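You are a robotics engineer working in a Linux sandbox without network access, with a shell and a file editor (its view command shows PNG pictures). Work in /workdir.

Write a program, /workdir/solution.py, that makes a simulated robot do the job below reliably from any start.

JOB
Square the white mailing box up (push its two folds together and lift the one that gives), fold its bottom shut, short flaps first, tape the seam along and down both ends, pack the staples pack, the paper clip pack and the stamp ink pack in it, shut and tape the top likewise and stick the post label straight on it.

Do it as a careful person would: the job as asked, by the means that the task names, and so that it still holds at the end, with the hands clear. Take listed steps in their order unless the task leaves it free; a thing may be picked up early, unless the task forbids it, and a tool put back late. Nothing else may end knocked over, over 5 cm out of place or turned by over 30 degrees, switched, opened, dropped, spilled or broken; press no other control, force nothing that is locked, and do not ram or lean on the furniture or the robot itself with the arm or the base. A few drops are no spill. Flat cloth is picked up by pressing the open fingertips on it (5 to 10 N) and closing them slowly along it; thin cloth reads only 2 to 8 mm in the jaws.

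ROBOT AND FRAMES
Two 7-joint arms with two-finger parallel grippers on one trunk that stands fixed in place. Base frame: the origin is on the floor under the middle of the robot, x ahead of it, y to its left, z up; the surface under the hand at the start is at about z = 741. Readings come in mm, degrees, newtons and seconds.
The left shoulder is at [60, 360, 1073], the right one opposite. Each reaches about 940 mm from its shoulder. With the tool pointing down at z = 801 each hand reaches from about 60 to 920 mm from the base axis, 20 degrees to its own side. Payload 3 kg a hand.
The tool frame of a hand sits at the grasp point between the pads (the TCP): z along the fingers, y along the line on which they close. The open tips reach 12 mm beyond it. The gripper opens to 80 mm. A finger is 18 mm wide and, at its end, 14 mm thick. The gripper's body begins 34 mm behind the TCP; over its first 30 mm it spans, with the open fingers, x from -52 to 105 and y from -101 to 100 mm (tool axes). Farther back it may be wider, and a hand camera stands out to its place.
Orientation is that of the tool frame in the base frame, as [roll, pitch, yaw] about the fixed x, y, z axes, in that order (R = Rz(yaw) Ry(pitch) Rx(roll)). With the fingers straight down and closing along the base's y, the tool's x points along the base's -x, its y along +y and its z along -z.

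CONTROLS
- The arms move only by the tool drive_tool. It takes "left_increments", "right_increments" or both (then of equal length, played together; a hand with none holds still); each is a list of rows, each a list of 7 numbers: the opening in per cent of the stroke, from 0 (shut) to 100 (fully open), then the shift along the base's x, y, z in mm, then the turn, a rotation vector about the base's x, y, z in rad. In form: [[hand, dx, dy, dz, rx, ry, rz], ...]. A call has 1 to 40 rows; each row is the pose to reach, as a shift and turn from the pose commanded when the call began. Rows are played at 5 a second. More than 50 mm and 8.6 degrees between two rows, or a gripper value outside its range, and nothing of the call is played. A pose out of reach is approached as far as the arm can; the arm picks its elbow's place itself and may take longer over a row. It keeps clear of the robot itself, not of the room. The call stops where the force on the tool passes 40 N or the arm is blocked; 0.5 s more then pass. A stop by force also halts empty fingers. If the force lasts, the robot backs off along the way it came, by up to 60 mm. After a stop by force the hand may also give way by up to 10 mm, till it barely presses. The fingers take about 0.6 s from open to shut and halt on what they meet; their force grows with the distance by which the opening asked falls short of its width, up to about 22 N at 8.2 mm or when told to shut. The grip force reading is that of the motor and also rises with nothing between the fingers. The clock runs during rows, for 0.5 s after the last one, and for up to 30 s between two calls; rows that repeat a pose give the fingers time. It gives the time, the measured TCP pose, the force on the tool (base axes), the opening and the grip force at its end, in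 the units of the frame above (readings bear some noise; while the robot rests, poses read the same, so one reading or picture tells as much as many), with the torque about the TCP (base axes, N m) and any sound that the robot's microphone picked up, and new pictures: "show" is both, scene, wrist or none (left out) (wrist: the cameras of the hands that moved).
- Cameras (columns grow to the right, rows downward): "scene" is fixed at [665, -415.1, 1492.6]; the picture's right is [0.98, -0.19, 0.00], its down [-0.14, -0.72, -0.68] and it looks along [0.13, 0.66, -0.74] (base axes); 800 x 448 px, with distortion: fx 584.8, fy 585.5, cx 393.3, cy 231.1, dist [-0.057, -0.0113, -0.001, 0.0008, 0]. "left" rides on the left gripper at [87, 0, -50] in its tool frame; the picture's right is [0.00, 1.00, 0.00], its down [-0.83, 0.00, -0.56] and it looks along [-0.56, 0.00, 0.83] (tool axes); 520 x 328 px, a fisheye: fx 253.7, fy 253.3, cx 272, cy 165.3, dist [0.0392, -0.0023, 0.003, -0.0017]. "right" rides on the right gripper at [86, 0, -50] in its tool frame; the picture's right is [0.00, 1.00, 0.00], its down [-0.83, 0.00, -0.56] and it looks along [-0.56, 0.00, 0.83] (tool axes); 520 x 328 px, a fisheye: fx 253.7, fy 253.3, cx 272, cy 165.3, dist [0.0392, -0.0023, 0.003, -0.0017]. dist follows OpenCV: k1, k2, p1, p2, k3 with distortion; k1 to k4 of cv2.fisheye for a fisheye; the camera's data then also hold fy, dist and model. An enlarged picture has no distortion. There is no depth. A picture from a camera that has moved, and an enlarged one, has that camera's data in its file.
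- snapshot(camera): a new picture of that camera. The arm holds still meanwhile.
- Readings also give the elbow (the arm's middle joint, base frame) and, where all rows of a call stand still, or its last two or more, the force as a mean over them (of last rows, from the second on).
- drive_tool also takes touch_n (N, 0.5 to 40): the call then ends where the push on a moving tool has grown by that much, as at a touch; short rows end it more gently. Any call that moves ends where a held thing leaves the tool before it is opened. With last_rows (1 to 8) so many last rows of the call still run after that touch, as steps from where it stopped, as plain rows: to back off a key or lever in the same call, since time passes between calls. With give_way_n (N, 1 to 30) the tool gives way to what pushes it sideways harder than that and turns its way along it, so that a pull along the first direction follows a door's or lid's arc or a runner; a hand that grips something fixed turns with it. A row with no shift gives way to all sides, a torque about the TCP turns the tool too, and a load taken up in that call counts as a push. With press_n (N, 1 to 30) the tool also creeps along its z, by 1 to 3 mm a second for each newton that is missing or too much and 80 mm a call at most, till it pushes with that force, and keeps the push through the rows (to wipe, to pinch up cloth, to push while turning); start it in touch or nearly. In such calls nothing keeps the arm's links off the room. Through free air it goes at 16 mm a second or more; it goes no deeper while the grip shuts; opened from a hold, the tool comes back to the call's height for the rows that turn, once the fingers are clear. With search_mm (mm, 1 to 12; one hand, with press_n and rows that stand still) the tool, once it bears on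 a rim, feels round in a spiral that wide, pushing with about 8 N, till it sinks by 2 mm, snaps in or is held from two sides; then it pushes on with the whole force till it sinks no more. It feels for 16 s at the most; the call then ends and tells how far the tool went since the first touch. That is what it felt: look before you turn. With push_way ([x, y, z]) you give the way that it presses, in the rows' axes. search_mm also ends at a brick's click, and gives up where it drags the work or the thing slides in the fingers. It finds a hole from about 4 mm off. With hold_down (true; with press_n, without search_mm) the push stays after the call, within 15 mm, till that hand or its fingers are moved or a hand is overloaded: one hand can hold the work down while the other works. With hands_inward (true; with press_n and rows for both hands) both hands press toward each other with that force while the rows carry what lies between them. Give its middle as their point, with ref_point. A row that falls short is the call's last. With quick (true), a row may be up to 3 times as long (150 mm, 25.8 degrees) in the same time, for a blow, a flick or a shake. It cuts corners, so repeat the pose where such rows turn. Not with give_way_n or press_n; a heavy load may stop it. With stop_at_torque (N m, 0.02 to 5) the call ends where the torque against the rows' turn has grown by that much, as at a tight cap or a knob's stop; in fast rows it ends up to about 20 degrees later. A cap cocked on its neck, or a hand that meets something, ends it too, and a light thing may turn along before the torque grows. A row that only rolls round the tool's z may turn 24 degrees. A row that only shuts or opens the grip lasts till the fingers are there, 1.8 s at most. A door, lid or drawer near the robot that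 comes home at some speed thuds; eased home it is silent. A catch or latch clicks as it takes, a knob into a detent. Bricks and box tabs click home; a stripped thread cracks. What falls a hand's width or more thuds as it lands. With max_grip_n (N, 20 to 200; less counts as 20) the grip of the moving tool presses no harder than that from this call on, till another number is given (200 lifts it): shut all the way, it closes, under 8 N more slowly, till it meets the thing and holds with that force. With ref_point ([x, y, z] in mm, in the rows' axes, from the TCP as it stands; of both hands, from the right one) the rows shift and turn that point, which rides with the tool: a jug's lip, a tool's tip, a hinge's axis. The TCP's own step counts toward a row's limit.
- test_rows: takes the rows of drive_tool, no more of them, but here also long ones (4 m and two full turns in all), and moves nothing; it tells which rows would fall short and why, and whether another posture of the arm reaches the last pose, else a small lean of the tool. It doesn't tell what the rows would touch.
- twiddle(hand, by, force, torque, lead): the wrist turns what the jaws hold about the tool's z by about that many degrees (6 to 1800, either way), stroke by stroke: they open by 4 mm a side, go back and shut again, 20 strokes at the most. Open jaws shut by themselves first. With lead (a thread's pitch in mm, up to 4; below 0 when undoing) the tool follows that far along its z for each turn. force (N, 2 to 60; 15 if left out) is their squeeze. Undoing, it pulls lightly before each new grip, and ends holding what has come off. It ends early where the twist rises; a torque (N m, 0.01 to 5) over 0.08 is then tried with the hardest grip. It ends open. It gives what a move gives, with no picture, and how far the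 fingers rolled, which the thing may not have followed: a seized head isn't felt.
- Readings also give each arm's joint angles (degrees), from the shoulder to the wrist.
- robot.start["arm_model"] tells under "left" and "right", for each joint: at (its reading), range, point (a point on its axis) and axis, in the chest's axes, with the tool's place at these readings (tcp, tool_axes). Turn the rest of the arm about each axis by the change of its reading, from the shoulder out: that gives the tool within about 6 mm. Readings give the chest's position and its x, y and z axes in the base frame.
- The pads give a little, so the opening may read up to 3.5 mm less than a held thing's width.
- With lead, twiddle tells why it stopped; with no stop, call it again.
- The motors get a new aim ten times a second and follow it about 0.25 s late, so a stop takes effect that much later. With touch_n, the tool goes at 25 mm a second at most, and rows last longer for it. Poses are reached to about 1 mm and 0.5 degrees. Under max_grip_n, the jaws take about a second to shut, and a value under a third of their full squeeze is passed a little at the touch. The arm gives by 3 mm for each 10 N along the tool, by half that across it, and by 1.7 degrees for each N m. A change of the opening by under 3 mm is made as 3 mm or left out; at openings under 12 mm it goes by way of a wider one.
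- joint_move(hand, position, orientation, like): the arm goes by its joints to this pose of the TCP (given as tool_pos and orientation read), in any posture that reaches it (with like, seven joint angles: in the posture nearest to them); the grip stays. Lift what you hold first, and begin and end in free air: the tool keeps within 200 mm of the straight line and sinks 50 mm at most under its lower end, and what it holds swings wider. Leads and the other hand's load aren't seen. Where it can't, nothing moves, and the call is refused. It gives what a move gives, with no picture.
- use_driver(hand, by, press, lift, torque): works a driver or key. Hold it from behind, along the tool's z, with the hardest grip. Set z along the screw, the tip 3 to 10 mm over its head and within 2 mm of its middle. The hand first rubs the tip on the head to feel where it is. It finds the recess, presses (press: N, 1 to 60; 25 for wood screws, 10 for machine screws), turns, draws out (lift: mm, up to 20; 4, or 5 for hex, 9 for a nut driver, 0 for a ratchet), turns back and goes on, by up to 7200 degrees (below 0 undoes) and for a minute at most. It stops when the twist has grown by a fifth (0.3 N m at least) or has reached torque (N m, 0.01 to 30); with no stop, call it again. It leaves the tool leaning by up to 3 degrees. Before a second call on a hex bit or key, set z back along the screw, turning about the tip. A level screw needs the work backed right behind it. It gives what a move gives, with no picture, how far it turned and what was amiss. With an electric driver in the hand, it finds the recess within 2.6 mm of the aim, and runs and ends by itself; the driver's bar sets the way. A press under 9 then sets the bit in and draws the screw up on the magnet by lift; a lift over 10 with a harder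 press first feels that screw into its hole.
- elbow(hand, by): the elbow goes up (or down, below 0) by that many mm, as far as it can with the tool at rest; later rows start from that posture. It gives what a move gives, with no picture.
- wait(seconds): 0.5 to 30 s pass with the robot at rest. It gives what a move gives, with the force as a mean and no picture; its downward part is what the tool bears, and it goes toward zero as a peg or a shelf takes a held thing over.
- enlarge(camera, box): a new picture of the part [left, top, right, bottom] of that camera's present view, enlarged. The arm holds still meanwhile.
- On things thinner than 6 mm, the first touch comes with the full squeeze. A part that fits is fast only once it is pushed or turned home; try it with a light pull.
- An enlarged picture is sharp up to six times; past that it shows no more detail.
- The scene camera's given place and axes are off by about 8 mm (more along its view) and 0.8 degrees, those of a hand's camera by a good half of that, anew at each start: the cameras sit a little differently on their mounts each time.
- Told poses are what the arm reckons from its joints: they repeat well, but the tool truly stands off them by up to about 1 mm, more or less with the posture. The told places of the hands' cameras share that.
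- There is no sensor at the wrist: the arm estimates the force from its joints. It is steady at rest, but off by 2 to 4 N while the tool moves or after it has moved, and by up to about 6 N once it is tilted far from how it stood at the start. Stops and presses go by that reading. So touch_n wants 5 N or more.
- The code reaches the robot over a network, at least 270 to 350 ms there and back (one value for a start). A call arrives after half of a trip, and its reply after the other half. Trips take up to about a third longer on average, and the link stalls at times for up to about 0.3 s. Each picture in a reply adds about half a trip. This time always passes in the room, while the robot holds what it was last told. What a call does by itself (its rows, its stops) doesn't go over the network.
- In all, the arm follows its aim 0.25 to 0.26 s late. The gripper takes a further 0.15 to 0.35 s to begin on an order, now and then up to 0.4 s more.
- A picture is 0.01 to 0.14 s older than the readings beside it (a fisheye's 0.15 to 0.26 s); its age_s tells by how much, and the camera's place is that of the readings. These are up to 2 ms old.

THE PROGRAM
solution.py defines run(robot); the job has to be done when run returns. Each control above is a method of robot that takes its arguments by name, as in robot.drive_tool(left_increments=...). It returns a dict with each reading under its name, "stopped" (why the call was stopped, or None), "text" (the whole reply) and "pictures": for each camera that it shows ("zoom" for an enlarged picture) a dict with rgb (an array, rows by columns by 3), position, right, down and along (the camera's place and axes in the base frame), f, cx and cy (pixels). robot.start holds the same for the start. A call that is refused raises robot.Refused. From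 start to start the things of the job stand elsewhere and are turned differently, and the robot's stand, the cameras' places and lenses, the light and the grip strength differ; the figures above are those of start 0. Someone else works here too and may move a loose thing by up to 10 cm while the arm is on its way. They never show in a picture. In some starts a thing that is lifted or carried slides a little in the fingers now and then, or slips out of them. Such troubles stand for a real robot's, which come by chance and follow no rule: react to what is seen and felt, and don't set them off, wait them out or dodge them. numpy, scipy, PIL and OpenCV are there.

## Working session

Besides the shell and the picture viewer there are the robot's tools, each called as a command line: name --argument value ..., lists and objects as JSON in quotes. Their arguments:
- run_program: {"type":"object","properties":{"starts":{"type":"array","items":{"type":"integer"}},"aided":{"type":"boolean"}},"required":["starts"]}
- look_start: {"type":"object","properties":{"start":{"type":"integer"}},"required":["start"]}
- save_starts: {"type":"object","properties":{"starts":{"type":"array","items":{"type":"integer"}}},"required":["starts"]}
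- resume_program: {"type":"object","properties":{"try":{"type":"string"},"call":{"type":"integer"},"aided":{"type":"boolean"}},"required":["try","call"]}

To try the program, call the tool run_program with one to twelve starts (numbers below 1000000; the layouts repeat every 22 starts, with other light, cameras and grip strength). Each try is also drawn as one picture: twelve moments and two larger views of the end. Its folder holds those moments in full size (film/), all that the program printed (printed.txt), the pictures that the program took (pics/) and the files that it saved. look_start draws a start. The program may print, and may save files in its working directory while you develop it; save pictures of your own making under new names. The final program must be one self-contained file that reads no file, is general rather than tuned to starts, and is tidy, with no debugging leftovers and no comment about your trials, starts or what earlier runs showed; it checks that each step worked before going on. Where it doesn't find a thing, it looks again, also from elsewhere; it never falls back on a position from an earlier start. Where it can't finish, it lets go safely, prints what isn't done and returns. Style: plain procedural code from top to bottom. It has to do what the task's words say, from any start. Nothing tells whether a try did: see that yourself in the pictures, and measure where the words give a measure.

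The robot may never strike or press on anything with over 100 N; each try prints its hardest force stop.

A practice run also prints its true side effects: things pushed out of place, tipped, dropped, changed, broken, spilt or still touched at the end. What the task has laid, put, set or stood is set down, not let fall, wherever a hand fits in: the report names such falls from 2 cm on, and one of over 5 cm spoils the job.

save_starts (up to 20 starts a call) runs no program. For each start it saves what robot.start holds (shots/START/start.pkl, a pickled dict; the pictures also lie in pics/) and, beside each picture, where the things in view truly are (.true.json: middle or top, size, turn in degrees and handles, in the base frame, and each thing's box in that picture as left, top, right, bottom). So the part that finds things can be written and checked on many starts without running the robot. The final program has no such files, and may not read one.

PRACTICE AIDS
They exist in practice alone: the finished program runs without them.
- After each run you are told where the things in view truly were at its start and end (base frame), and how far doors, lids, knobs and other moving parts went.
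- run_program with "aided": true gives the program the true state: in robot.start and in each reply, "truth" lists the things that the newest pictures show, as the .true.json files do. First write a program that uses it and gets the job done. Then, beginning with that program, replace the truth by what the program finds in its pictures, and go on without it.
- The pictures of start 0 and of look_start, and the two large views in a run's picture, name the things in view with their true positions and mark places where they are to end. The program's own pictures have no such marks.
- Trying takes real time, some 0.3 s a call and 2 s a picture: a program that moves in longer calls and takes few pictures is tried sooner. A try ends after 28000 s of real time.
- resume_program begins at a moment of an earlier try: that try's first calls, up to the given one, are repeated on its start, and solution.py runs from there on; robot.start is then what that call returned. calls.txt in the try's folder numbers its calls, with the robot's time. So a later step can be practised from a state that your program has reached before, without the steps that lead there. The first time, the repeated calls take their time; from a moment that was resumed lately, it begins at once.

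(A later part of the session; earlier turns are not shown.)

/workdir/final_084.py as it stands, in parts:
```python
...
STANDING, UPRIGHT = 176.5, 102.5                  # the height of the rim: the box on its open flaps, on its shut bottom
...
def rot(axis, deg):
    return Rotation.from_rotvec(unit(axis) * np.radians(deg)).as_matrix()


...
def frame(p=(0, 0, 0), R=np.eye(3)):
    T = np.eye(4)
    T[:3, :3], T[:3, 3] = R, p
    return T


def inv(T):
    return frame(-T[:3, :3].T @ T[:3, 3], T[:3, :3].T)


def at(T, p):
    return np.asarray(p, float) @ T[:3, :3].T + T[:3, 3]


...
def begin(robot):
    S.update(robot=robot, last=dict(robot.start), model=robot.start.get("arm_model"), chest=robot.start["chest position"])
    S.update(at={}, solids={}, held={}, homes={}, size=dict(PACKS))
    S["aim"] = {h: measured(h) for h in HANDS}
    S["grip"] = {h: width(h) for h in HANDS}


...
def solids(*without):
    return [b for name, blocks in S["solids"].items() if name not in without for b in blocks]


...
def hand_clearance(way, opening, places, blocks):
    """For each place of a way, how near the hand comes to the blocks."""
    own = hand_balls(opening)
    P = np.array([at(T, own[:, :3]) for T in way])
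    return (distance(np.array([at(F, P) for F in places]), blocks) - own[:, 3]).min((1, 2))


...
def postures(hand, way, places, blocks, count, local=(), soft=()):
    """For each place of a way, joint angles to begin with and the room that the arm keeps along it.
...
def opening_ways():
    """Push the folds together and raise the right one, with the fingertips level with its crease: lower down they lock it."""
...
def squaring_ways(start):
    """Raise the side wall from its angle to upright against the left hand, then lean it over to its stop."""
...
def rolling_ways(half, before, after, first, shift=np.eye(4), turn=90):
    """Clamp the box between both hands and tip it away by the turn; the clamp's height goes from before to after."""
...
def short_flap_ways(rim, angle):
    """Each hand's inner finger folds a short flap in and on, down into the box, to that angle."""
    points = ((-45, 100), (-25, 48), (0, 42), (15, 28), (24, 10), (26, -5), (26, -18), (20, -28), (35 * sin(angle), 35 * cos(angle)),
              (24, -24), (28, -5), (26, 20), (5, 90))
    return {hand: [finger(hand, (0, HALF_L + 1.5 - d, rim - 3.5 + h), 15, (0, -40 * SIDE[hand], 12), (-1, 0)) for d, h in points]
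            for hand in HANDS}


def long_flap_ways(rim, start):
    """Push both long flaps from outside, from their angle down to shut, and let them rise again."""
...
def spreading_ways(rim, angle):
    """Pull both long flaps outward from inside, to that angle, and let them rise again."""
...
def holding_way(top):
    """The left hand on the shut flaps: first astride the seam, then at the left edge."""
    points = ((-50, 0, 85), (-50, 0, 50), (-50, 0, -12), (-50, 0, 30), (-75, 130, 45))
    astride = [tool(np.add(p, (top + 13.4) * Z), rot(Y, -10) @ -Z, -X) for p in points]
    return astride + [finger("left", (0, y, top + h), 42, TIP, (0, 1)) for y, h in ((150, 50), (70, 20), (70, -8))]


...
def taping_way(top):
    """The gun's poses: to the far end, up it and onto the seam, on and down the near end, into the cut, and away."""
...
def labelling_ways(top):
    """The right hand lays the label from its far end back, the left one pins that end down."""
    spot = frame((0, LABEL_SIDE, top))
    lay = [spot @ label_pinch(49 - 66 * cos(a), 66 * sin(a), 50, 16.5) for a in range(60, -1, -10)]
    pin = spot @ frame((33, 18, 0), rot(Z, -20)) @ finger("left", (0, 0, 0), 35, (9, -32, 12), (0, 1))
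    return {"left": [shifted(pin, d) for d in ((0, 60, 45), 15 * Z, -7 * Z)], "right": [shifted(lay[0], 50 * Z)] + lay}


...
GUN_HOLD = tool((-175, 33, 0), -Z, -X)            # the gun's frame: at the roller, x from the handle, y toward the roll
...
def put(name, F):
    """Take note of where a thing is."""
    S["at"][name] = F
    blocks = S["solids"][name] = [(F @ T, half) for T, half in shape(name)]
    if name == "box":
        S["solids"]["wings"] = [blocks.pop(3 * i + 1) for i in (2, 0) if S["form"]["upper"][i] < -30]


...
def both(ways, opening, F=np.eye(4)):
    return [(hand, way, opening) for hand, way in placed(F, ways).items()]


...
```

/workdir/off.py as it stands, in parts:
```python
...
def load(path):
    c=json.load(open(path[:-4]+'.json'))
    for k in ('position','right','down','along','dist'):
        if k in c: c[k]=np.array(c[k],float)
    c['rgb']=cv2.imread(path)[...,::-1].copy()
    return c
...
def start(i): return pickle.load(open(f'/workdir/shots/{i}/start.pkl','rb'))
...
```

View /workdir/v/a.png

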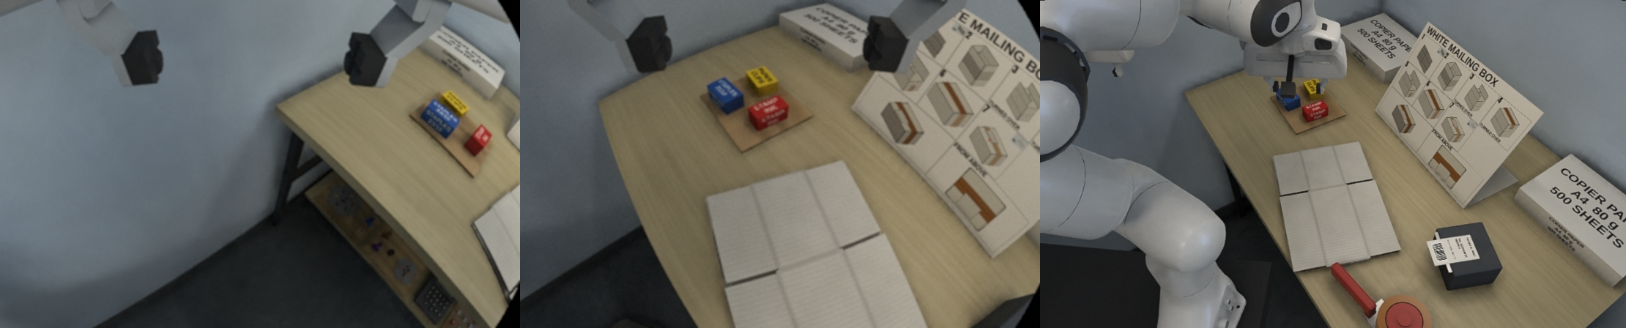

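```bash
cd /workdir && cat > stands.py <<'E'
import json,glob,pickle,sys,os,numpy as np
lo=int(sys.argv[1]); hi=int(sys.argv[2]); only=len(sys.argv)>3
n=0
for s in sorted(int(os.path.basename(d)) for d in glob.glob('shots/*') if os.path.basename(d).isdigit()):
    if not lo<=s<=hi: continue
    th={}
    for f in glob.glob('shots/%d/pics/*.true.json'%s):
        for t in json.load(open(f))['things']: th[t['name']]=t
    st=pickle.load(open('shots/%d/start.pkl'%s,'rb'))
    b=th.get('white mailing box inside',{}); p=th.get('staples pack',{})
    n+=1
    if only and abs(p.get('yaw',0)+85)<20 and abs(b.get('top',[0,999])[1])<300: continue
    print(s,s%22,'box',b.get('top'),b.get('yaw'),'staples',p.get('centre'),p.get('yaw'),'L',np.round(st['left_tool_pos']).astype(int),'R',np.round(st['right_tool_pos']).astype(int))
print(n,'starts')
E
python3 stands.py 18 1000
```

```text
18 18 box [679.0, -99.0, 828.0] -118.0 staples [827.0, 184.0, 775.0] -97.0 L [511 196 996] R [ 582 -380 1028]
19 19 box [672.0, -67.0, 818.0] -83.0 staples [779.0, 219.0, 765.0] -90.0 L [ 498  242 1003] R [ 521 -260  998]
20 20 box [671.0, -47.0, 818.0] -95.0 staples [799.0, 211.0, 765.0] -95.0 L [669 205 996] R [ 597 -336 1070]
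21 21 box [659.0, -49.0, 820.0] -76.0 staples [785.0, 278.0, 766.0] -81.0 L [ 645  252 1060] R [ 512 -250 1085]
40 18 box [679.0, -99.0, 817.0] -118.0 staples [827.0, 184.0, 764.0] -97.0 L [579 202 982] R [ 572 -279 1046]
62 18 box [679.0, -99.0, 821.0] -118.0 staples [827.0, 184.0, 768.0] -97.0 L [ 633  222 1083] R [ 518 -260  984]
84 18 box [679.0, -99.0, 825.0] -118.0 staples [827.0, 184.0, 772.0] -97.0 L [ 619  192 1047] R [ 466 -303 1017]
106 18 box [679.0, -99.0, 827.0] -118.0 staples [827.0, 183.0, 774.0] -97.0 L [ 601  139 1088] R [ 555 -354 1058]
128 18 box [679.0, -99.0, 809.0] -118.0 staples [827.0, 184.0, 756.0] -97.0 L [ 490  155 1049] R [ 594 -344  992]
150 18 box [410.0, -551.0, 813.0] -163.0 staples [714.0, -456.0, 760.0] -142.0 L [ 482  -51 1020] R [ 394 -544 1067]
172 18 box [679.0, -99.0, 821.0] -118.0 staples [827.0, 184.0, 768.0] -97.0 L [ 559  151 1072] R [ 580 -377 1073]
194 18 box [679.0, -99.0, 815.0] -118.0 staples [827.0, 184.0, 762.0] -97.0 L [ 631  193 1060] R [ 448 -297 1020]
216 18 box [679.0, -99.0, 817.0] -118.0 staples [827.0, 184.0, 764.0] -97.0 L [546 209 998] R [ 599 -299 1054]
238 18 box [679.0, -99.0, 815.0] -118.0 staples [827.0, 184.0, 762.0] -97.0 L [ 572  185 1012] R [ 487 -224 1040]
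260 18 box [679.0, -99.0, 826.0] -118.0 staples [827.0, 183.0, 773.0] -97.0 L [623 180 998] R [ 614 -332 1068]
282 18 box [679.0, -99.0, 825.0] -118.0 staples [827.0, 184.0, 772.0] -97.0 L [ 522  171 1049] R [ 494 -227  998]
304 18 box [679.0, -99.0, 817.0] -118.0 staples [827.0, 184.0, 764.0] -97.0 L [619 232 997] R [ 495 -317 1072]
326 18 box [679.0, -99.0, 822.0] -118.0 staples [827.0, 184.0, 769.0] -97.0 L [ 553  238 1067] R [ 519 -330 1049]
348 18 box [679.0, -99.0, 828.0] -118.0 staples [827.0, 184.0, 775.0] -97.0 L [ 507  149 1013] R [ 626 -266 1052]
370 18 box [679.0, -99.0, 821.0] -118.0 staples [827.0, 183.0, 768.0] -97.0 L [495 165 984] R [ 589 -254 1004]
392 18 box [679.0, -99.0, 810.0] -118.0 staples [827.0, 183.0, 757.0] -97.0 L [561 160 970] R [ 540 -295 1014]
414 18 box [679.0, -99.0, 815.0] -118.0 staples [827.0, 184.0, 762.0] -97.0 L [ 565  194 1083] R [ 560 -368  989]
436 18 box [679.0, -99.0, 809.0] -118.0 staples [827.0, 184.0, 756.0] -97.0 L [503 175 997] R [ 538 -262 1015]
458 18 box [679.0, -99.0, 809.0] -118.0 staples [827.0, 183.0, 756.0] -97.0 L [ 574  137 1053] R [ 528 -332 1048]
24 starts
```

save_starts --starts '[1000,1001,1002,1003,1004,1005,1006,1007,1008,1009,1010,1011,1012,1013,1014,1015,1016,1017,1018,1019]'

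```text
shots/1000: start.pkl, pics/000_scene.true.json, pics/000_right.true.json, pics/000_left.true.json
shots/1001: start.pkl, pics/000_scene.true.json, pics/000_right.true.json, pics/000_left.true.json
shots/1002: start.pkl, pics/000_scene.true.json, pics/000_right.true.json, pics/000_left.true.json
shots/1003: start.pkl, pics/000_scene.true.json, pics/000_right.true.json, pics/000_left.true.json
shots/1004: start.pkl, pics/000_scene.true.json, pics/000_right.true.json, pics/000_left.true.json
shots/1005: start.pkl, pics/000_scene.true.json, pics/000_right.true.json, pics/000_left.true.json
shots/1006: start.pkl, pics/000_scene.true.json, pics/000_right.true.json, pics/000_left.true.json
shots/1007: start.pkl, pics/000_scene.true.json, pics/000_right.true.json, pics/000_left.true.json
shots/1008: start.pkl, pics/000_scene.true.json, pics/000_right.true.json, pics/000_left.true.json
shots/1009: start.pkl, pics/000_scene.true.json, pics/000_right.true.json, pics/000_left.true.json
shots/1010: start.pkl, pics/000_scene.true.json, pics/000_right.true.json, pics/000_left.true.json
shots/1011: start.pkl, pics/000_scene.true.json, pics/000_right.true.json, pics/000_left.true.json
shots/1012: start.pkl, pics/000_scene.true.json, pics/000_right.true.json, pics/000_left.true.json
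shots/1013: start.pkl, pics/000_scene.true.json, pics/000_right.true.json, pics/000_left.true.json
shots/1014: start.pkl, pics/000_scene.true.json, pics/000_right.true.json, pics/000_left.true.json
shots/1015: start.pkl, pics/000_scene.true.json, pics/000_right.true.json, pics/000_left.true.json
shots/1016: start.pkl, pics/000_scene.true.json, pics/000_right.true.json, pics/000_left.true.json
shots/1017: start.pkl, pics/000_scene.true.json, pics/000_right.true.json, pics/000_left.true.json
shots/1018: start.pkl, pics/000_scene.true.json, pics/000_right.true.json, pics/000_left.true.json
shots/1019: start.pkl, pics/000_scene.true.json, pics/000_right.true.json, pics/000_left.true.json
```

save_starts --starts '[1020,1021,1022,1023,1024,1025,1026,1027,1028,1029,1030,1031,1032,1033,1034,1035,1036,1037,1038,1039]'

```text
shots/1020: start.pkl, pics/000_scene.true.json, pics/000_right.true.json, pics/000_left.true.json
shots/1021: start.pkl, pics/000_scene.true.json, pics/000_right.true.json, pics/000_left.true.json
shots/1022: start.pkl, pics/000_scene.true.json, pics/000_right.true.json, pics/000_left.true.json
shots/1023: start.pkl, pics/000_scene.true.json, pics/000_right.true.json, pics/000_left.true.json
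shots/1024: start.pkl, pics/000_scene.true.json, pics/000_right.true.json, pics/000_left.true.json
shots/1025: start.pkl, pics/000_scene.true.json, pics/000_right.true.json, pics/000_left.true.json
shots/1026: start.pkl, pics/000_scene.true.json, pics/000_right.true.json, pics/000_left.true.json
shots/1027: start.pkl, pics/000_scene.true.json, pics/000_right.true.json, pics/000_left.true.json
shots/1028: start.pkl, pics/000_scene.true.json, pics/000_right.true.json, pics/000_left.true.json
shots/1029: start.pkl, pics/000_scene.true.json, pics/000_right.true.json, pics/000_left.true.json
shots/1030: start.pkl, pics/000_scene.true.json, pics/000_right.true.json, pics/000_left.true.json
shots/1031: start.pkl, pics/000_scene.true.json, pics/000_right.true.json, pics/000_left.true.json
shots/1032: start.pkl, pics/000_scene.true.json, pics/000_right.true.json, pics/000_left.true.json
shots/1033: start.pkl, pics/000_scene.true.json, pics/000_right.true.json, pics/000_left.true.json
shots/1034: start.pkl, pics/000_scene.true.json, pics/000_right.true.json, pics/000_left.true.json
shots/1035: start.pkl, pics/000_scene.true.json, pics/000_right.true.json, pics/000_left.true.json
shots/1036: start.pkl, pics/000_scene.true.json, pics/000_right.true.json, pics/000_left.true.json
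shots/1037: start.pkl, pics/000_scene.true.json, pics/000_right.true.json, pics/000_left.true.json
shots/1038: start.pkl, pics/000_scene.true.json, pics/000_right.true.json, pics/000_left.true.json
shots/1039: start.pkl, pics/000_scene.true.json, pics/000_right.true.json, pics/000_left.true.json
```

save_starts --starts '[1040,1041,1042,1043,1044,1045,1046,1047,1048,1049,1050,1051,1052,1053,1054,1055,1056,1057,1058,1059]'

```text
shots/1040: start.pkl, pics/000_scene.true.json, pics/000_right.true.json, pics/000_left.true.json
shots/1041: start.pkl, pics/000_scene.true.json, pics/000_right.true.json, pics/000_left.true.json
shots/1042: start.pkl, pics/000_scene.true.json, pics/000_right.true.json, pics/000_left.true.json
shots/1043: start.pkl, pics/000_scene.true.json, pics/000_right.true.json, pics/000_left.true.json
shots/1044: start.pkl, pics/000_scene.true.json, pics/000_right.true.json, pics/000_left.true.json
shots/1045: start.pkl, pics/000_scene.true.json, pics/000_right.true.json, pics/000_left.true.json
shots/1046: start.pkl, pics/000_scene.true.json, pics/000_right.true.json, pics/000_left.true.json
shots/1047: start.pkl, pics/000_scene.true.json, pics/000_right.true.json, pics/000_left.true.json
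shots/1048: start.pkl, pics/000_scene.true.json, pics/000_right.true.json, pics/000_left.true.json
shots/1049: start.pkl, pics/000_scene.true.json, pics/000_right.true.json, pics/000_left.true.json
shots/1050: start.pkl, pics/000_scene.true.json, pics/000_right.true.json, pics/000_left.true.json
shots/1051: start.pkl, pics/000_scene.true.json, pics/000_right.true.json, pics/000_left.true.json
shots/1052: start.pkl, pics/000_scene.true.json, pics/000_right.true.json, pics/000_left.true.json
shots/1053: start.pkl, pics/000_scene.true.json, pics/000_right.true.json, pics/000_left.true.json
shots/1054: start.pkl, pics/000_scene.true.json, pics/000_right.true.json, pics/000_left.true.json
shots/1055: start.pkl, pics/000_scene.true.json, pics/000_right.true.json, pics/000_left.true.json
shots/1056: start.pkl, pics/000_scene.true.json, pics/000_right.true.json, pics/000_left.true.json
shots/1057: start.pkl, pics/000_scene.true.json, pics/000_right.true.json, pics/000_left.true.json
shots/1058: start.pkl, pics/000_scene.true.json, pics/000_right.true.json, pics/000_left.true.json
shots/1059: start.pkl, pics/000_scene.true.json, pics/000_right.true.json, pics/000_left.true.json
```

save_starts --starts '[1060,1061,1062,1063,1064,1065,1066,1067,1068,1069,1070,1071,1072,1073,1074,1075,1076,1077,1078,1079]'

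```text
shots/1060: start.pkl, pics/000_scene.true.json, pics/000_right.true.json, pics/000_left.true.json
shots/1061: start.pkl, pics/000_scene.true.json, pics/000_right.true.json, pics/000_left.true.json
shots/1062: start.pkl, pics/000_scene.true.json, pics/000_right.true.json, pics/000_left.true.json
shots/1063: start.pkl, pics/000_scene.true.json, pics/000_right.true.json, pics/000_left.true.json
shots/1064: start.pkl, pics/000_scene.true.json, pics/000_right.true.json, pics/000_left.true.json
shots/1065: start.pkl, pics/000_scene.true.json, pics/000_right.true.json, pics/000_left.true.json
shots/1066: start.pkl, pics/000_scene.true.json, pics/000_right.true.json, pics/000_left.true.json
shots/1067: start.pkl, pics/000_scene.true.json, pics/000_right.true.json, pics/000_left.true.json
shots/1068: start.pkl, pics/000_scene.true.json, pics/000_right.true.json, pics/000_left.true.json
shots/1069: start.pkl, pics/000_scene.true.json, pics/000_right.true.json, pics/000_left.true.json
shots/1070: start.pkl, pics/000_scene.true.json, pics/000_right.true.json, pics/000_left.true.json
shots/1071: start.pkl, pics/000_scene.true.json, pics/000_right.true.json, pics/000_left.true.json
shots/1072: start.pkl, pics/000_scene.true.json, pics/000_right.true.json, pics/000_left.true.json
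shots/1073: start.pkl, pics/000_scene.true.json, pics/000_right.true.json, pics/000_left.true.json
shots/1074: start.pkl, pics/000_scene.true.json, pics/000_right.true.json, pics/000_left.true.json
shots/1075: start.pkl, pics/000_scene.true.json, pics/000_right.true.json, pics/000_left.true.json
shots/1076: start.pkl, pics/000_scene.true.json, pics/000_right.true.json, pics/000_left.true.json
shots/1077: start.pkl, pics/000_scene.true.json, pics/000_right.true.json, pics/000_left.true.json
shots/1078: start.pkl, pics/000_scene.true.json, pics/000_right.true.json, pics/000_left.true.json
shots/1079: start.pkl, pics/000_scene.true.json, pics/000_right.true.json, pics/000_left.true.json
```

save_starts --starts '[1080,1081,1082,1083,1084,1085,1086,1087,1088,1089,1090,1091,1092,1093,1094,1095,1096,1097,1098,1099]'

```text
shots/1080: start.pkl, pics/000_scene.true.json, pics/000_right.true.json, pics/000_left.true.json
shots/1081: start.pkl, pics/000_scene.true.json, pics/000_right.true.json, pics/000_left.true.json
shots/1082: start.pkl, pics/000_scene.true.json, pics/000_right.true.json, pics/000_left.true.json
shots/1083: start.pkl, pics/000_scene.true.json, pics/000_right.true.json, pics/000_left.true.json
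shots/1084: start.pkl, pics/000_scene.true.json, pics/000_right.true.json, pics/000_left.true.json
shots/1085: start.pkl, pics/000_scene.true.json, pics/000_right.true.json, pics/000_left.true.json
shots/1086: start.pkl, pics/000_scene.true.json, pics/000_right.true.json, pics/000_left.true.json
shots/1087: start.pkl, pics/000_scene.true.json, pics/000_right.true.json, pics/000_left.true.json
shots/1088: start.pkl, pics/000_scene.true.json, pics/000_right.true.json, pics/000_left.true.json
shots/1089: start.pkl, pics/000_scene.true.json, pics/000_right.true.json, pics/000_left.true.json
shots/1090: start.pkl, pics/000_scene.true.json, pics/000_right.true.json, pics/000_left.true.json
shots/1091: start.pkl, pics/000_scene.true.json, pics/000_right.true.json, pics/000_left.true.json
shots/1092: start.pkl, pics/000_scene.true.json, pics/000_right.true.json, pics/000_left.true.json
shots/1093: start.pkl, pics/000_scene.true.json, pics/000_right.true.json, pics/000_left.true.json
shots/1094: start.pkl, pics/000_scene.true.json, pics/000_right.true.json, pics/000_left.true.json
shots/1095: start.pkl, pics/000_scene.true.json, pics/000_right.true.json, pics/000_left.true.json
shots/1096: start.pkl, pics/000_scene.true.json, pics/000_right.true.json, pics/000_left.true.json
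shots/1097: start.pkl, pics/000_scene.true.json, pics/000_right.true.json, pics/000_left.true.json
shots/1098: start.pkl, pics/000_scene.true.json, pics/000_right.true.json, pics/000_left.true.json
shots/1099: start.pkl, pics/000_scene.true.json, pics/000_right.true.json, pics/000_left.true.json
```

save_starts --starts '[1100,1101,1102,1103,1104,1105,1106,1107,1108,1109,1110,1111,1112,1113,1114,1115,1116,1117,1118,1119]'

```text
shots/1100: start.pkl, pics/000_scene.true.json, pics/000_right.true.json, pics/000_left.true.json
shots/1101: start.pkl, pics/000_scene.true.json, pics/000_right.true.json, pics/000_left.true.json
shots/1102: start.pkl, pics/000_scene.true.json, pics/000_right.true.json, pics/000_left.true.json
shots/1103: start.pkl, pics/000_scene.true.json, pics/000_right.true.json, pics/000_left.true.json
shots/1104: start.pkl, pics/000_scene.true.json, pics/000_right.true.json, pics/000_left.true.json
shots/1105: start.pkl, pics/000_scene.true.json, pics/000_right.true.json, pics/000_left.true.json
shots/1106: start.pkl, pics/000_scene.true.json, pics/000_right.true.json, pics/000_left.true.json
shots/1107: start.pkl, pics/000_scene.true.json, pics/000_right.true.json, pics/000_left.true.json
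shots/1108: start.pkl, pics/000_scene.true.json, pics/000_right.true.json, pics/000_left.true.json
shots/1109: start.pkl, pics/000_scene.true.json, pics/000_right.true.json, pics/000_left.true.json
shots/1110: start.pkl, pics/000_scene.true.json, pics/000_right.true.json, pics/000_left.true.json
shots/1111: start.pkl, pics/000_scene.true.json, pics/000_right.true.json, pics/000_left.true.json
shots/1112: start.pkl, pics/000_scene.true.json, pics/000_right.true.json, pics/000_left.true.json
shots/1113: start.pkl, pics/000_scene.true.json, pics/000_right.true.json, pics/000_left.true.json
shots/1114: start.pkl, pics/000_scene.true.json, pics/000_right.true.json, pics/000_left.true.json
shots/1115: start.pkl, pics/000_scene.true.json, pics/000_right.true.json, pics/000_left.true.json
shots/1116: start.pkl, pics/000_scene.true.json, pics/000_right.true.json, pics/000_left.true.json
shots/1117: start.pkl, pics/000_scene.true.json, pics/000_right.true.json, pics/000_left.true.json
shots/1118: start.pkl, pics/000_scene.true.json, pics/000_right.true.json, pics/000_left.true.json
shots/1119: start.pkl, pics/000_scene.true.json, pics/000_right.true.json, pics/000_left.true.json
```

```bash
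cd /workdir && python3 stands.py 1000 2000 odd; sed -n '/^def survey/,/^def best_place/p' p/7job.py p/6find.py; sed -n '/^def find_table/,/^def /p' p/*.py; grep -n "^def " p/2kin.py p/5look.py p/6find.py | cut -d: -f3 | cut -c5-60 | tr '\n' ' '
```

```text
1023 11 box [397.0, -571.0, 829.0] -167.0 staples [692.0, -483.0, 775.0] -137.0 L [ 408  -42 1051] R [ 417 -548 1082]
1045 11 box [397.0, -571.0, 819.0] -167.0 staples [692.0, -483.0, 766.0] -137.0 L [ 583  -28 1058] R [ 382 -410 1012]
1067 11 box [397.0, -571.0, 824.0] -167.0 staples [692.0, -483.0, 770.0] -137.0 L [ 574  -41 1011] R [ 325 -427 1070]
120 starts
def survey():
    """Find the table and the flat box, set the cameras right on the box, then find the other things."""
    S.update(at={}, solids={}, form=dict(stance="lying", shear=2, upper=[0, 0, 0, 0], lower=0, taped=False))
    S["mount"] = {camera: np.zeros(6) for camera in (*HANDS, "scene")}
    for attempt in range(3):
        first = pictures(S["mount"])
        S["white"] = {pic["name"]: guess_white(pic) for pic in first}
        if find_table(first, TABLE_HEIGHT):
            break
        move({hand: [shifted(S["aim"][hand], (-30, 0, 50))] for hand in HANDS})
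    check("table" in S["at"], "the table was not found")
    locate("leaflet", first, all_over("leaflet"))
    check(not find_all(["box"], first, 0.6 * ENOUGH), "the flat box was not found")
    middle, pics = at(S["at"]["box"], -75 * Y), []
    for hand in HANDS[::-1]:
        park(HANDS[hand == "left"])
        for azimuth, far, slope in ((-85, 320, 68), (20, 330, 50), (-30, 270, 50)):
            view(hand, middle + 40 * SIDE[hand] * Y, heading(middle) + azimuth * SIDE[hand], far, slope)
            pics += pictures([hand])
    pics += look_over_table(0)
    check(locate("box", pics[:6], enough=0.4 * ENOUGH) and calibrate(pics + first[-1:], 10), "the box does not lie still")
    find_table(first + pics, S["at"]["box"][2, 3])
    find_all(["leaflet", "board"], first + pics)
    missing = find_all(["tape gun", "label feeder"], pics[6:]) or find_all(PACKS, pics[6:])
    check(not missing, "not found: " + ", ".join(missing))
    up = feel_table() - S["at"]["table"][2, 3]
    for name, F in S["at"].items():
        put(name, shifted(F, up * Z))
    calibrate(pics + first[-1:], 0.1)
    find_table(first + pics, S["at"]["table"][2, 3])
    put("box", shifted(S["at"]["box"], (S["at"]["table"] - S["at"]["box"])[2, 3] * Z))
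    surveyed(first + pics)  # DEV
    expect(S["at"]["box"])


def best_place(ways, turns, radius, near, depths=(80, 100, 120, 140), more=(), free=None, local=()):
def find_table(pics, height):
    """The table's front left corner, where the wood ends at the floor and at the wall."""
    def rim(off, z):
        return [(off, y, z) for y in range(-1160, -20, 60)] + [(x, y, 0) for x in range(20, 380, 45) for y in (-off, off - 1200)]

    F = frame((525, 570, height))
    for xs, ys, turns, off in ((np.arange(-250, 251, 20),) * 2 + (np.arange(-27, 28, 2), 25), (np.arange(-32, 33, 4),) * 2 + (np.arange(-3, 3.1, 0.3), 6)):
        places = around(F, xs, ys, turns)
        worth = np.zeros(len(places))
        for pic in pics:
            maps = cv2.blur(cv2.merge([colour_map(pic, "wood"), open_view(pic)]), (7, 7))
            on, beside = (sample(maps, project(pic, at_each(places, P))) for P in (rim(off, 0), rim(-off, -27)))
            worth += np.sum((on - beside)[..., 0] * (on * beside)[..., 1], 1)
        F = places[np.argmax(worth)]
    log("table", F[:3, 3], heading(F[:, 0]), worth.max())  # DEV
    if worth.max() > 10:
        put("table", F)
        put("room", F)
    return worth.max() > 10


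def calibrate(pics, doubt):
chain(hand, Q) solve(hand, goal, Q, rounds=4) hand_balls(opening) balls(hand, Q) block(T, low, high) distance(P, blocks) solids(*without) clearance(hand, Q, blocks) hand_clearance(way, opening, places, blocks) joints(hand) postures(hand, way, places, blocks, count, local=(), sof posture(hand, way, keep_off=()) reaches(hand, way) route(hand, goal, seed=0) park(hand) travel(hand, way, other_idle=False, keep_off=()) project(pic, P, mount=None) develop(pic, camera) pictures(cameras) in_view(pic, P, blocks) sample(image, uv) outline(blocks, spacing) marked(marks, blocks) edge_profiles(pic, P, directions, reach) peaks(change) matches(marks, blocks, pics, others, slack=1.5) sweep(J, clear, spread) fit(model, start, spread, pics, others, ranges=(24, 12,  colour_map(pic, colour) coloured(pics, P, colour, blocks=()) contrast(pic, P) true_colours(parts, F, pics) open_view(pic) likely_places(parts, places, pics, count) drum(x, y, radius, low, high, colour, count=6) looks(name, form=None) moved(F, x) around(F, xs, ys, turns) all_over(name) flaps_free(form) hiding(name) settle(name, F, pics, form) flap_angles(F, form, pics) search(name, pics, places=None) search_fallen(name, pics) locate(name, pics, places=None, enough=ENOUGH) still_there(name, hands) seen_hold(hand, camera) guess_white(pic) find_table(pics, height) calibrate(pics, doubt) 
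```

```bash
cd /workdir; cat dry.py; sed -n '/^def best_place/,/^def both/p;/^def plan_slide/,/^def lift_fold/p;/^def view(/,/^def /p;/^def look_over_table/,/^def /p;/^def feel_table/,/^def /p;/^def find_all/,/^def /p' p/7job.py; sed -n '/^def around/,/^def flaps_free/p;/^def guess_white/,/^def /p' p/6find.py; sed -n '/^def postures/,/^def route/p;/^def park/,$p' p/2kin.py; grep -n '"room"\|"table"' p/4shape.py
```

```text
import os; os.environ['OMP_NUM_THREADS']='1'; os.environ['OPENBLAS_NUM_THREADS']='1'
import warnings; warnings.simplefilter("ignore")
import sys,io,contextlib,json,glob
exec(compile(open('/workdir/solution.py').read(),'/workdir/solution.py','exec'))
_o=open('/workdir/off.py').read(); exec(_o[_o.index('def truths'):_o.index("exec(open('/workdir/src/kin")])
from multiprocessing import Pool
class Fake:
    class Refused(Exception): pass
    def __init__(s,i):
        s.start=start(i); T=truths(i); s.worst={}; s.i=i; s.tilt=0
        for k in ("red tape gun","post label","order board"):
            if k not in T:
                t=dict(truths(9)[k]); M=TB[i]@inv(TB[9]); T[k]=dict(t,centre=at(M,t["centre"]),yaw=t["yaw"]+heading(M[:3,0]))
                if k=="order board": T[k]["centre"]=np.mean([T[n]["centre"] for n in PACKS],0)
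                T[k]["foot_top_z"]=[999,999]
        s.start["truth"]=list(T.values()); s.r={k:v for k,v in s.start.items() if k not in("truth",)}; s.r["text"]="snap rip"
    def set(s,h,q):
        T=chain(h,q)[0][0]; s.r[h+"_gripper_width"]=S["grip"][h]+4 if S["grip"][h] else 22; s.r.update({h+"_joint angles":q,h+"_tool_pos":T[:3,3],h+"_orientation":Rotation.from_matrix(T[:3,:3]).as_euler("xyz",degrees=True)})
    def joint_move(s,hand,like,**k): 
        s.set(hand,np.array(like)); s.r["stopped"]=None
        if holds(hand,"tape gun"): s.tilt=max(s.tilt,round(np.degrees(np.arccos(measured(hand)[2,0]))))
        return dict(s.r)
    def drive_tool(s,**k):
        s.r["text"]=s.r["heard"]="snap rip"; s.r["stopped"]=None
        hs=[h for h in HANDS if h+"_increments" in k]
        for j in range(len(k[hs[0]+"_increments"])):
            for h in hs:
                row=k[h+"_increments"][j]; A=S["aim"][h]; T=frame(A[:3,3]+row[1:4],Rotation.from_rotvec(row[4:]).as_matrix()@A[:3,:3])
                if "touch_n" in k and T[2,3]<D["zt"]+11.5: s.r["stopped"]="touch"; return dict(s.r)
                q,m=solve(h,T,s.r[h+"_joint angles"],3); s.set(h,q[0])
                if m[0]>3: s.r["text"]="out of reach"
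            if j%3==0:
                (P,r),(P2,r2)=[balls(h,s.r[h+"_joint angles"]) for h in HANDS]
                M=cdist(P[0],P2[0])-r2-r[:,None]; W=[(M.min(),"arms%d,%d"%np.unravel_index(M.argmin(),M.shape))]+[((distance(p[0],b)-rr).min(),n[:7]) for p,rr in((P,r),(P2,r2)) for n,b in S["solids"].items() if n in("room","leaflet") or (n in("tape gun","label feeder","staples pack","stamp ink pack") and D["step"] not in (8,12,13,14,18,19))]
                for d,n in W:
                    if d<(12 if D["step"] in (8,18) else -4.5)*(n[:4]=="arms"):
                        fs=[f for f in traceback.extract_stack() if f.filename.endswith("solution.py") and f.name not in("call","move","go","run","grip")]
                        key="%d %s"%(D["step"],n); v=(round(d),"%d%s"%(fs[0].lineno,"".join("/"+f.name[:6] for f in fs[1:]))); s.worst[key]=min(s.worst.get(key,v),v)
        return dict(s.r)
    def wait(s,**k): return dict(s.r)
    def snapshot(s,**k): return dict(s.r)
TB=pickle.load(open('/workdir/tables.pkl','rb')); TB[12]=pickle.load(open('/workdir/tables2.pkl','rb'))[12]
def pictures(c): return [0] if D.get("step")==20 else []
def find_table(p,h):
    F=TB[S["robot"].robot.i].copy(); F[2,3]=D["zt"]; put("table",F); put("room",F); return True
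def locate(name,*a,**k):
    if name not in S["at"]:
        D["moved"]=0; put(name,true_pose(name) if name!="leaflet" else S["at"]["table"]@frame((LF[S["robot"].robot.i],-600,0)))
    return True
LF=pickle.load(open('/workdir/leaf.pkl','rb'))
def still_there(*a): return True
def calibrate(*a): return True
def coloured(*a): return 1.
def contrast(*a): return 1.
def seen_hold(h,c): return S["held"][h][1]
def dev_fail(): print("Stopped",sys.exc_info()[1])
_grip=grip
def grip(h,mm):
    _grip(h,mm); return mm+4 if mm else 22
def f(i):
    os.chdir('/tmp'); S.clear(); D.clear(); D.update(dry=1,calls=0,T={},n=0,t0=time.time()); o=io.StringIO(); R=Fake(i); t=time.time()
    with contextlib.redirect_stdout(o):
        try: run(R)
        except Exception: print("Stopped crash",traceback.format_exc()[-700:].replace("\n"," "))
    o=o.getvalue(); open('/tmp/dry%d.txt'%i,'w').write(o); L=o.split("\n")
    rooms=[int(l.split()[-1]) for l in L if l.startswith("travel")]+[99]
    return "%2d step %d tilt %d room %d %s %s"%(i,D["step"],R.tilt,min(rooms),R.worst,[l for l in L if l.startswith("Stopped")])
if __name__=="__main__":
    for s in Pool(2).imap(f,[int(a) for a in sys.argv[1:]] or range(22)): print(s,flush=True)
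def view(hand, point, azimuth, far, slope, other_idle=True):
    """Bring a hand's camera to look at a point from that far and about that steeply, if the arm reaches there."""
    sight, poses = unit((-.56, 0, .83)), []
    for roll, less in product((0, -35, 35, -70, 70), (0, 6, 12)):
        R = rot(Z, azimuth) @ rot(Y, slope - less - 56) @ tool(0 * Z, -Z, -X)[:3, :3] @ rot(sight, roll)
        poses.append(frame(point - R @ (far * sight + (87, 0, -50)), R))
    room = postures(hand, [np.eye(4)], poses, solids(), 16)[1].max(1)
    room = np.minimum(room, hand_clearance([np.eye(4)], 80, poses, solids()) / 3)
    best = poses[np.argmax(np.minimum(room, 8))]
    if reaches(hand, [best]):
        grip(hand, 80)
        travel(hand, [best], other_idle)


def nearest_first(hands, point):
def look_over_table(swing):
    """Pictures of both ends of the table and of its middle."""
    pics = []
    for hand, x, y in (("left", 250, -520), ("left", 280, -280), ("right", 250, -680), ("right", 180, -980))[not swing::1 + (not swing)]:
        point = at(S["at"]["table"], (x, y, 30))
        view(hand, point, heading(point - 360 * SIDE[hand] * Y) + swing * SIDE[hand], 350, 56)
        pics += pictures([hand])
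    return pics + pictures(["scene"])


def find_all(names, pics, enough=ENOUGH):
def find_all(names, pics, enough=ENOUGH):
    """Search the table for things, in these pictures and then in others; gives the names of those not found."""
    for swing in (20, -10, None):
        names = [name for name in names if not locate(name, pics, all_over(name), enough)]
        if not names or swing is None:
            return names
        pics = look_over_table(swing)


def feel_table():
def feel_table():
    """The table's height, felt at a free spot."""
    down, table = tool(12 * Z, -Z, -X), S["at"]["table"]
    spots = [table @ frame((x, y, 0)) for x in (60, 100) for y in range(-420, -200, 30)]
    clear = hand_clearance([down], 30, spots, solids("table", "room"))
    T = spots[np.argmax(np.minimum(clear, 45))] @ down
    grip("left", 30)
    travel("left", [shifted(T, 130 * Z), T], True)
    go("left", shifted(T, 25 * Z), step=20)
    height = touch_down("left", 50)[2, 3] - 12.3
    go("left", shifted(T, 130 * Z))
    return height


def survey():
def best_place(ways, turns, radius, near, depths=(80, 100, 120, 140), more=(), free=None, local=()):
    """The place on the table, facing away from the robot by about one of the turns, where the hands best do these ways."""
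    table, things = S["at"]["table"], solids("box", "wings", "table")
    ahead = at(inv(table), (640, 0, 0))[1]
    spots = [at(table, (x, ahead + y, 0)) for x in depths for y in range(-150, 301, 30)]
    places = np.array([frame(p, rot(Z, heading(p) + turn)) for p in spots for turn in turns] + list(more))
    for finer in range(3):
        clear = np.min([hand_clearance(way, opening, places, things) for hand, way, opening in ways], 0)
        clear = np.minimum(clear, [free(F) for F in places] if free else distance(places[:, :3, 3], things) - radius)
        depth = at(inv(table), places[:, :3, 3])[:, 0]
        worth = 2 * np.minimum(clear, 8) + 0.3 * np.minimum(clear, 25) + 0.1 * np.minimum(depth, 115)
        worth += [4 * (max(gap(F, near)) < 1) - gap(F, near)[0] / 100 for F in places]
        room = np.full(len(places), 25.0)
        likely = np.argsort(np.abs(places[:, 1, 3]) / 20 + places[:, 0, 3] / 20 - worth)[:90]
        for hand, way, opening in ways:
            rooms = postures(hand, way[::2] + way[-1:], places[likely], solids("box", "wings"), 14, local)[1]
            room[likely] = np.minimum(room[likely], rooms.max(1))
            total = worth + room + 3 * np.minimum(room - 10, 0)
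            likely = likely[np.argsort(-total[likely], kind="stable")[:max(25, len(likely) * 3 // 4)]]
        best = places[likely[0]]
        log("place", at(inv(table), best[:3, 3]), heading(best[:3, 0]).round(), "room %.0f clear %.0f" % (room[likely[0]], clear[likely[0]]))  # DEV
        if room[likely[0]] > 10 and clear[likely[0]] > 5:
            break
        places = np.array([shifted(F, table[:3, :3] @ (x, y, 0)) @ frame(R=rot(Z, turn)) for F in places[likely[:4]]
                           for x, y, turn in product((0, 10), (-14, -7, 0, 7, 14), (-4, 0, 4))])
    return best


def both(ways, opening, F=np.eye(4)):
def plan_slide(start):
    """A small step that frees the flat box from its neighbours, and a place beyond where both hands have room at its folds."""
    def low_edges(blocks):
        P = marked(outline(blocks, 6), blocks)[0]
        return P[P[:, 2] < start[2, 3] + 25]

    def margin(places, most):
        """The least room round the box at these places; the gun, which turns at the lightest touch, counts thrice."""
        flat = [block(np.eye(4), (-126, -261, -99), (126, 110, 99))]
        room = [distance(at_each(np.linalg.inv(places), P), flat).min() for P in (gun, others)]
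        return min(room[0], room[1] + 8, most) + 2 * min(0, room[0] - 6)

    def effort(step):
        return sum(gap(step, np.eye(4))) / 20 + abs(at(step, handle) - handle)[0] / 5

    def on_way(step, F, most):
        return margin([between(start @ step, F, t) for t in np.linspace(0, 1, 12)], most)

    def free(F):
        return margin([F], 25) + 3 * (max(on_way(step, F, 5) for step in steps) - 5)

    gun, others = low_edges(S["solids"]["tape gun"]), low_edges(solids("box", "wings", "table", "room", "tape gun"))
    handle = at(inv(start) @ S["at"]["tape gun"], (-290, 33, 0))
    lines = [[frame(y * Y, rot(Z, turn)) for y in range(-60, 61, 5)] for turn in (-6, -3, 0, 3, 6)]
    steps = [max(line, key=lambda step: margin([start @ step], most) - effort(step)) for line in lines for most in (7, 16)]
    work = both(squaring_ways(27), 40) + both(opening_ways(), 50) + both(rolling_ways(113, 95, 125.5, -45), 60)
    goal = best_place(work, (-20, -10, 0, 10), 0, start, (85, 105, 125, 150), [start], free)
    aside = max(steps, key=lambda step: on_way(step, goal, 12) - effort(step))  # DEV
    log("aside", aside[:2, 3], heading(aside[:3, 0]).round(), np.array([[distance(P, [block(F, (-126, -261, -99), (126, 110, 99))]).min() for F in [start] + [between(start @ aside, goal, t) for t in (0, .1, .2, .4, .6, .8, 1)]] for P in (gun, others)]).round().astype(int).tolist())  # DEV
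    return max(steps, key=lambda step: on_way(step, goal, 12) - effort(step)), goal


def slide_flat_box():
    start = S["at"]["box"]
    aside, goal = plan_slide(start)
    if max(gap(start, goal)) > 1:
        approach("box", sliding_ways(aside, inv(start) @ goal), 60)
        ways = placed(S["at"]["box"], sliding_ways(aside, inv(S["at"]["box"]) @ goal))
        move(part(ways, 1, 2))
        for hand, way in ways.items():
            up = touch_down(hand, 30)[2, 3] - way[2][2, 3] - 3
            ways[hand] = [shifted(T, up * Z) for T in way]
        move(part(ways, 2, -1), step=12, turn=3)
        move(part(ways, -1), step=15)
        expect(goal)
        check(close(goal, S["at"]["box"], 25, 8), "the box did not slide to its place")


def lift_fold():
def around(F, xs, ys, turns):
    places = np.array([moved(F, (0, 0, turn)) for turn in turns])[:, None].repeat(len(xs) * len(ys), 1)
    places[:, :, :3, 3] = at(level(F), [(x, y, 0) for x in xs for y in ys])
    return places.reshape(-1, 4, 4)


def all_over(name):
    """Places for a thing all over the table; for a pack, none at the gun, whose handle is much like one."""
    height, step, turns = {"tape gun": (29, 20, range(-138, -40, 8)), "label feeder": (75, 20, range(-48, 49, 8)),
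                           "box": (0, 25, range(-48, 49, 8) if S["form"]["stance"] == "lying" else range(-90, 90, 10)),
                           "leaflet": (0, 20, range(-18, 19, 6)), "board": (0, 20, range(-18, 19, 6))}.get(name, (8, 15, range(0, 180, 20)))
    if name == "tape gun" and name in S["at"]:
        step, turns = 25, range(0, 360, 12)
    places = around(shifted(S["at"]["table"], height * Z), range(0, 520, step), range(-1200, 0, step), turns)
    return places[distance(places[:, :3, 3], S["solids"].get("tape gun", [])) > 60] if name in PACKS else places


def flaps_free(form):
def guess_white(pic):
    """The tones of white card in a camera, judged from the table's wood."""
    tones = pic["tones"][::2, ::2].reshape(-1, 3)
    tones = tones[tones[:, 0] > np.percentile(tones[:, 0], 98) - 0.7]
    wood = tones[tones[:, 2] > np.percentile(tones[:, 2], 85)]
    return np.median(wood, 0) - (-0.3, 0.055, 0.185)


def find_table(pics, height):
def postures(hand, way, places, blocks, count, local=(), soft=()):
    """For each place of a way, joint angles to begin with and the room that the arm keeps along it.

    Local blocks go with the place; soft ones are shunned where that can be done."""
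    low, high = np.array(S["model"][hand]["range"]).T
    share = np.random.default_rng(0).uniform([.3, .55, .25, .4, .15, .25, .1], [.7, .85, .75, .75, .85, .7, .9], (count - 1, 7))
    Q = np.tile(np.vstack([joints(hand), low + (high - low) * share]), (len(places), 1))
    F = np.repeat(places, count, axis=0)
    first = Q = solve(hand, F @ way[0], Q, 30)[0]
    room = np.full(len(Q), 1e3)
    for T in pieces([way[:1] + way], 60, 12)[0]:
        Q, miss = solve(hand, F @ T, Q, 3)
        P, r = balls(hand, Q)
        P = P[:, :10]
        apart = np.minimum(distance(P, blocks), distance((P - F[:, None, :3, 3]) @ F[:, :3, :3], local)) - r[:10]
        room = np.minimum.reduce([room, np.minimum(Q - low, high - Q).min(1), Q[:, 3] - 27, np.where(miss > 1, -miss, 1e3),
                                  apart.min(1) / 2.5, 5 + (distance(P, soft) - r[:10]).min(1) / 4])
    return first.reshape(-1, count, 7), room.reshape(-1, count)


def posture(hand, way, keep_off=()):
    """The joint angles at the first pose from which the arm follows the way with most room, and that room."""
    (first,), (room,) = postures(hand, way, [np.eye(4)], [*solids("wings"), *keep_off], 80, soft=S["solids"].get("wings", ()))
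    worth = np.minimum(room, 15 + 0.3 * (np.minimum(room, 35) - 15)) + np.clip(clearance(hand, first, []), -10, 20) / 3
    shoulder, elbow, wrist = chain(hand, first)[1].transpose(1, 0, 2)[1:6:2]
    across = np.cross(Z, wrist - shoulder) * SIDE[hand]
    elbow_out = np.sum((elbow - shoulder) * across, 1) / np.linalg.norm(across, axis=1)
    best = np.argmax(worth + np.minimum(elbow_out, 0) / 20 - 0.02 * np.linalg.norm(first - joints(hand), axis=1))
    return first[best], room[best]


def reaches(hand, way):
    return posture(hand, way)[1] > -2


def route(hand, goal, seed=0):
def park(hand):
    """Bring a hand out of the way; the tape gun stays hanging, over its place."""
    if holds(hand, "tape gun"):
        return travel(hand, [S["at"]["tape gun"] @ raising_way()[-1] @ GUN_HOLD])
    table = S["at"]["table"]
    x, y, z = at(inv(table), rot(Z, heading(S["at"].get("box", frame(X))[:3, 3])) @ (470, 350 * SIDE[hand], 0))
    travel(hand, [tool(at(table, (x, min(y, -170), 320)), -Z, -X)])


def travel(hand, way, other_idle=False, keep_off=()):
    """Bring the hand through free air to the first pose of a way, in a posture that suits the rest of it."""
    goal, room = posture(hand, way, keep_off)
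    if other_idle and clearance(hand, goal, [])[0] < 15:
        park(HANDS[hand == "left"])
        goal, room = posture(hand, way, keep_off)
    log("travel", hand, goal, "room %.0f" % room, loud=room < 8)  # DEV
    check(room >= -3 and clearance(hand, goal, [])[0] >= -12, "the %s arm cannot reach its work" % hand)
    for seed in range(4):
        with suppress(S["robot"].Refused):
            for stop in route(hand, goal, seed):
                here = joints(hand)
                far = np.max(np.abs(stop - here) / ([50] * 6 + [75 if hand in S["held"] else 150]))
                for q in np.linspace(here, stop, int(far) + 2)[1:] if far > 0.06 else []:
                    T = chain(hand, q)[0][0]
                    angles = Rotation.from_matrix(T[:3, :3]).as_euler("xyz", degrees=True)
                    reply = S["robot"].joint_move(hand=hand, position=T[:3, 3].tolist(), orientation=angles.tolist(), like=q.tolist())
                    S["aim"][hand] = T
                    check(not note(reply)["stopped"], reply["stopped"])
            return go(hand, way[0])
        print("refused", q)  # DEV
    raise Trouble("no clear way for the %s arm" % hand)
35:               "table": [((0, -1200, -40), (800, 0, 0))],
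36:               "room": [((-1500, -15, -800), (900, 400, 1500)), ((550, -1200, 0), (800, 0, 60)),
```

```bash
cd /workdir && cat > ts.py <<'E'
import os; os.environ['OMP_NUM_THREADS']='1'; os.environ['OPENBLAS_NUM_THREADS']='1'
import warnings; warnings.simplefilter("ignore")
import pickle,sys,types
exec(open('/workdir/final_084.py').read())
from multiprocessing import Pool
TB=pickle.load(open('tables.pkl','rb'))
def f(a):
    s,l=a
    begin(types.SimpleNamespace(start=pickle.load(open('shots/%d/start.pkl'%s,'rb'))))
    T=frame(R=rot(Z,-45))@TB[l]; T[2,3]=741; put("table",T); put("room",T)
    out=['%d shoulders in table frame %s'%(s,at(inv(T),[(60,360,0),(60,-360,0)])[:,:2].round().tolist())]
    W={'open':both(opening_ways(),50),'square':both(squaring_ways(27),40),'stand':both(rolling_ways(113,95,125.5,-45),60),
       'short':both(short_flap_ways(STANDING,155),80),'long':both(long_flap_ways(STANDING,0),70),
       'tape':[("right",[T@GUN_HOLD for leg in taping_way(STANDING) for T in leg],22),("left",holding_way(STANDING),60)],
       'over':both(rolling_ways(78.5,126,114,-45),60)+both(rolling_ways(78.5,114,75,-60),60),
       'spread':both(spreading_ways(UPRIGHT,104),50),'label':both(labelling_ways(UPRIGHT),50)}
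    G=[(x,y,t) for x in (50,85) for y in range(-420,-100,50) for t in range(-30,91,15)]
    for k,ways in W.items():
        P=np.array([T@frame((x,y,0),rot(Z,t)) for x,y,t in G]); room=np.full(len(P),25.)
        for h,w,o in ways:
            room=np.minimum(room,postures(h,w[::2]+w[-1:],P,solids(),10)[1].max(1))
            room=np.minimum(room,hand_clearance(w,o,P,solids("table")))
        out.append('  %-7s'%k+' | '.join('%s %.0f'%(G[i],room[i]) for i in [max((j for j in range(len(G)) if G[j][0]==x),key=lambda j:room[j]) for x in (50,85)]))
    return '\n'.join(out)
for r in Pool(2).imap(f,[(150,18),(1023,11)]): print(r,flush=True)
E
time python3 ts.py
```

```text
150 shoulders in table frame [[-784.0, -280.0], [-206.0, -710.0]]
  open   (50, -420, 60) 25 | (85, -420, 75) 25
  square (50, -370, 45) 25 | (85, -370, 60) 25
  stand  (50, -420, 45) 17 | (85, -420, 45) 18
  short  (50, -420, 45) 25 | (85, -420, 45) 25
  long   (50, -420, 45) 25 | (85, -420, 30) 25
  tape   (50, -220, 60) -4 | (85, -270, 45) -20
  over   (50, -420, 45) 15 | (85, -420, 45) 16
  spread (50, -420, 60) 25 | (85, -420, 45) 25
  label  (50, -320, 60) 18 | (85, -320, 60) 16
1023 shoulders in table frame [[-799.0, -301.0], [-204.0, -707.0]]
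  open   (50, -420, 60) 25 | (85, -320, 90) 25
  square (50, -370, 60) 25 | (85, -370, 75) 25
  stand  (50, -420, 45) 19 | (85, -420, 45) 20
  short  (50, -420, 60) 25 | (85, -420, 45) 25
  long   (50, -420, 45) 25 | (85, -420, 30) 25
  tape   (50, -220, 60) -13 | (85, -270, 45) -31
  over   (50, -420, 45) 19 | (85, -420, 45) 23
  spread (50, -420, 60) 25 | (85, -420, 60) 25
  label  (50, -320, 60) 18 | (85, -270, 90) 12
real	0m10.140s
user	0m18.572s
sys	0m0.110s
```

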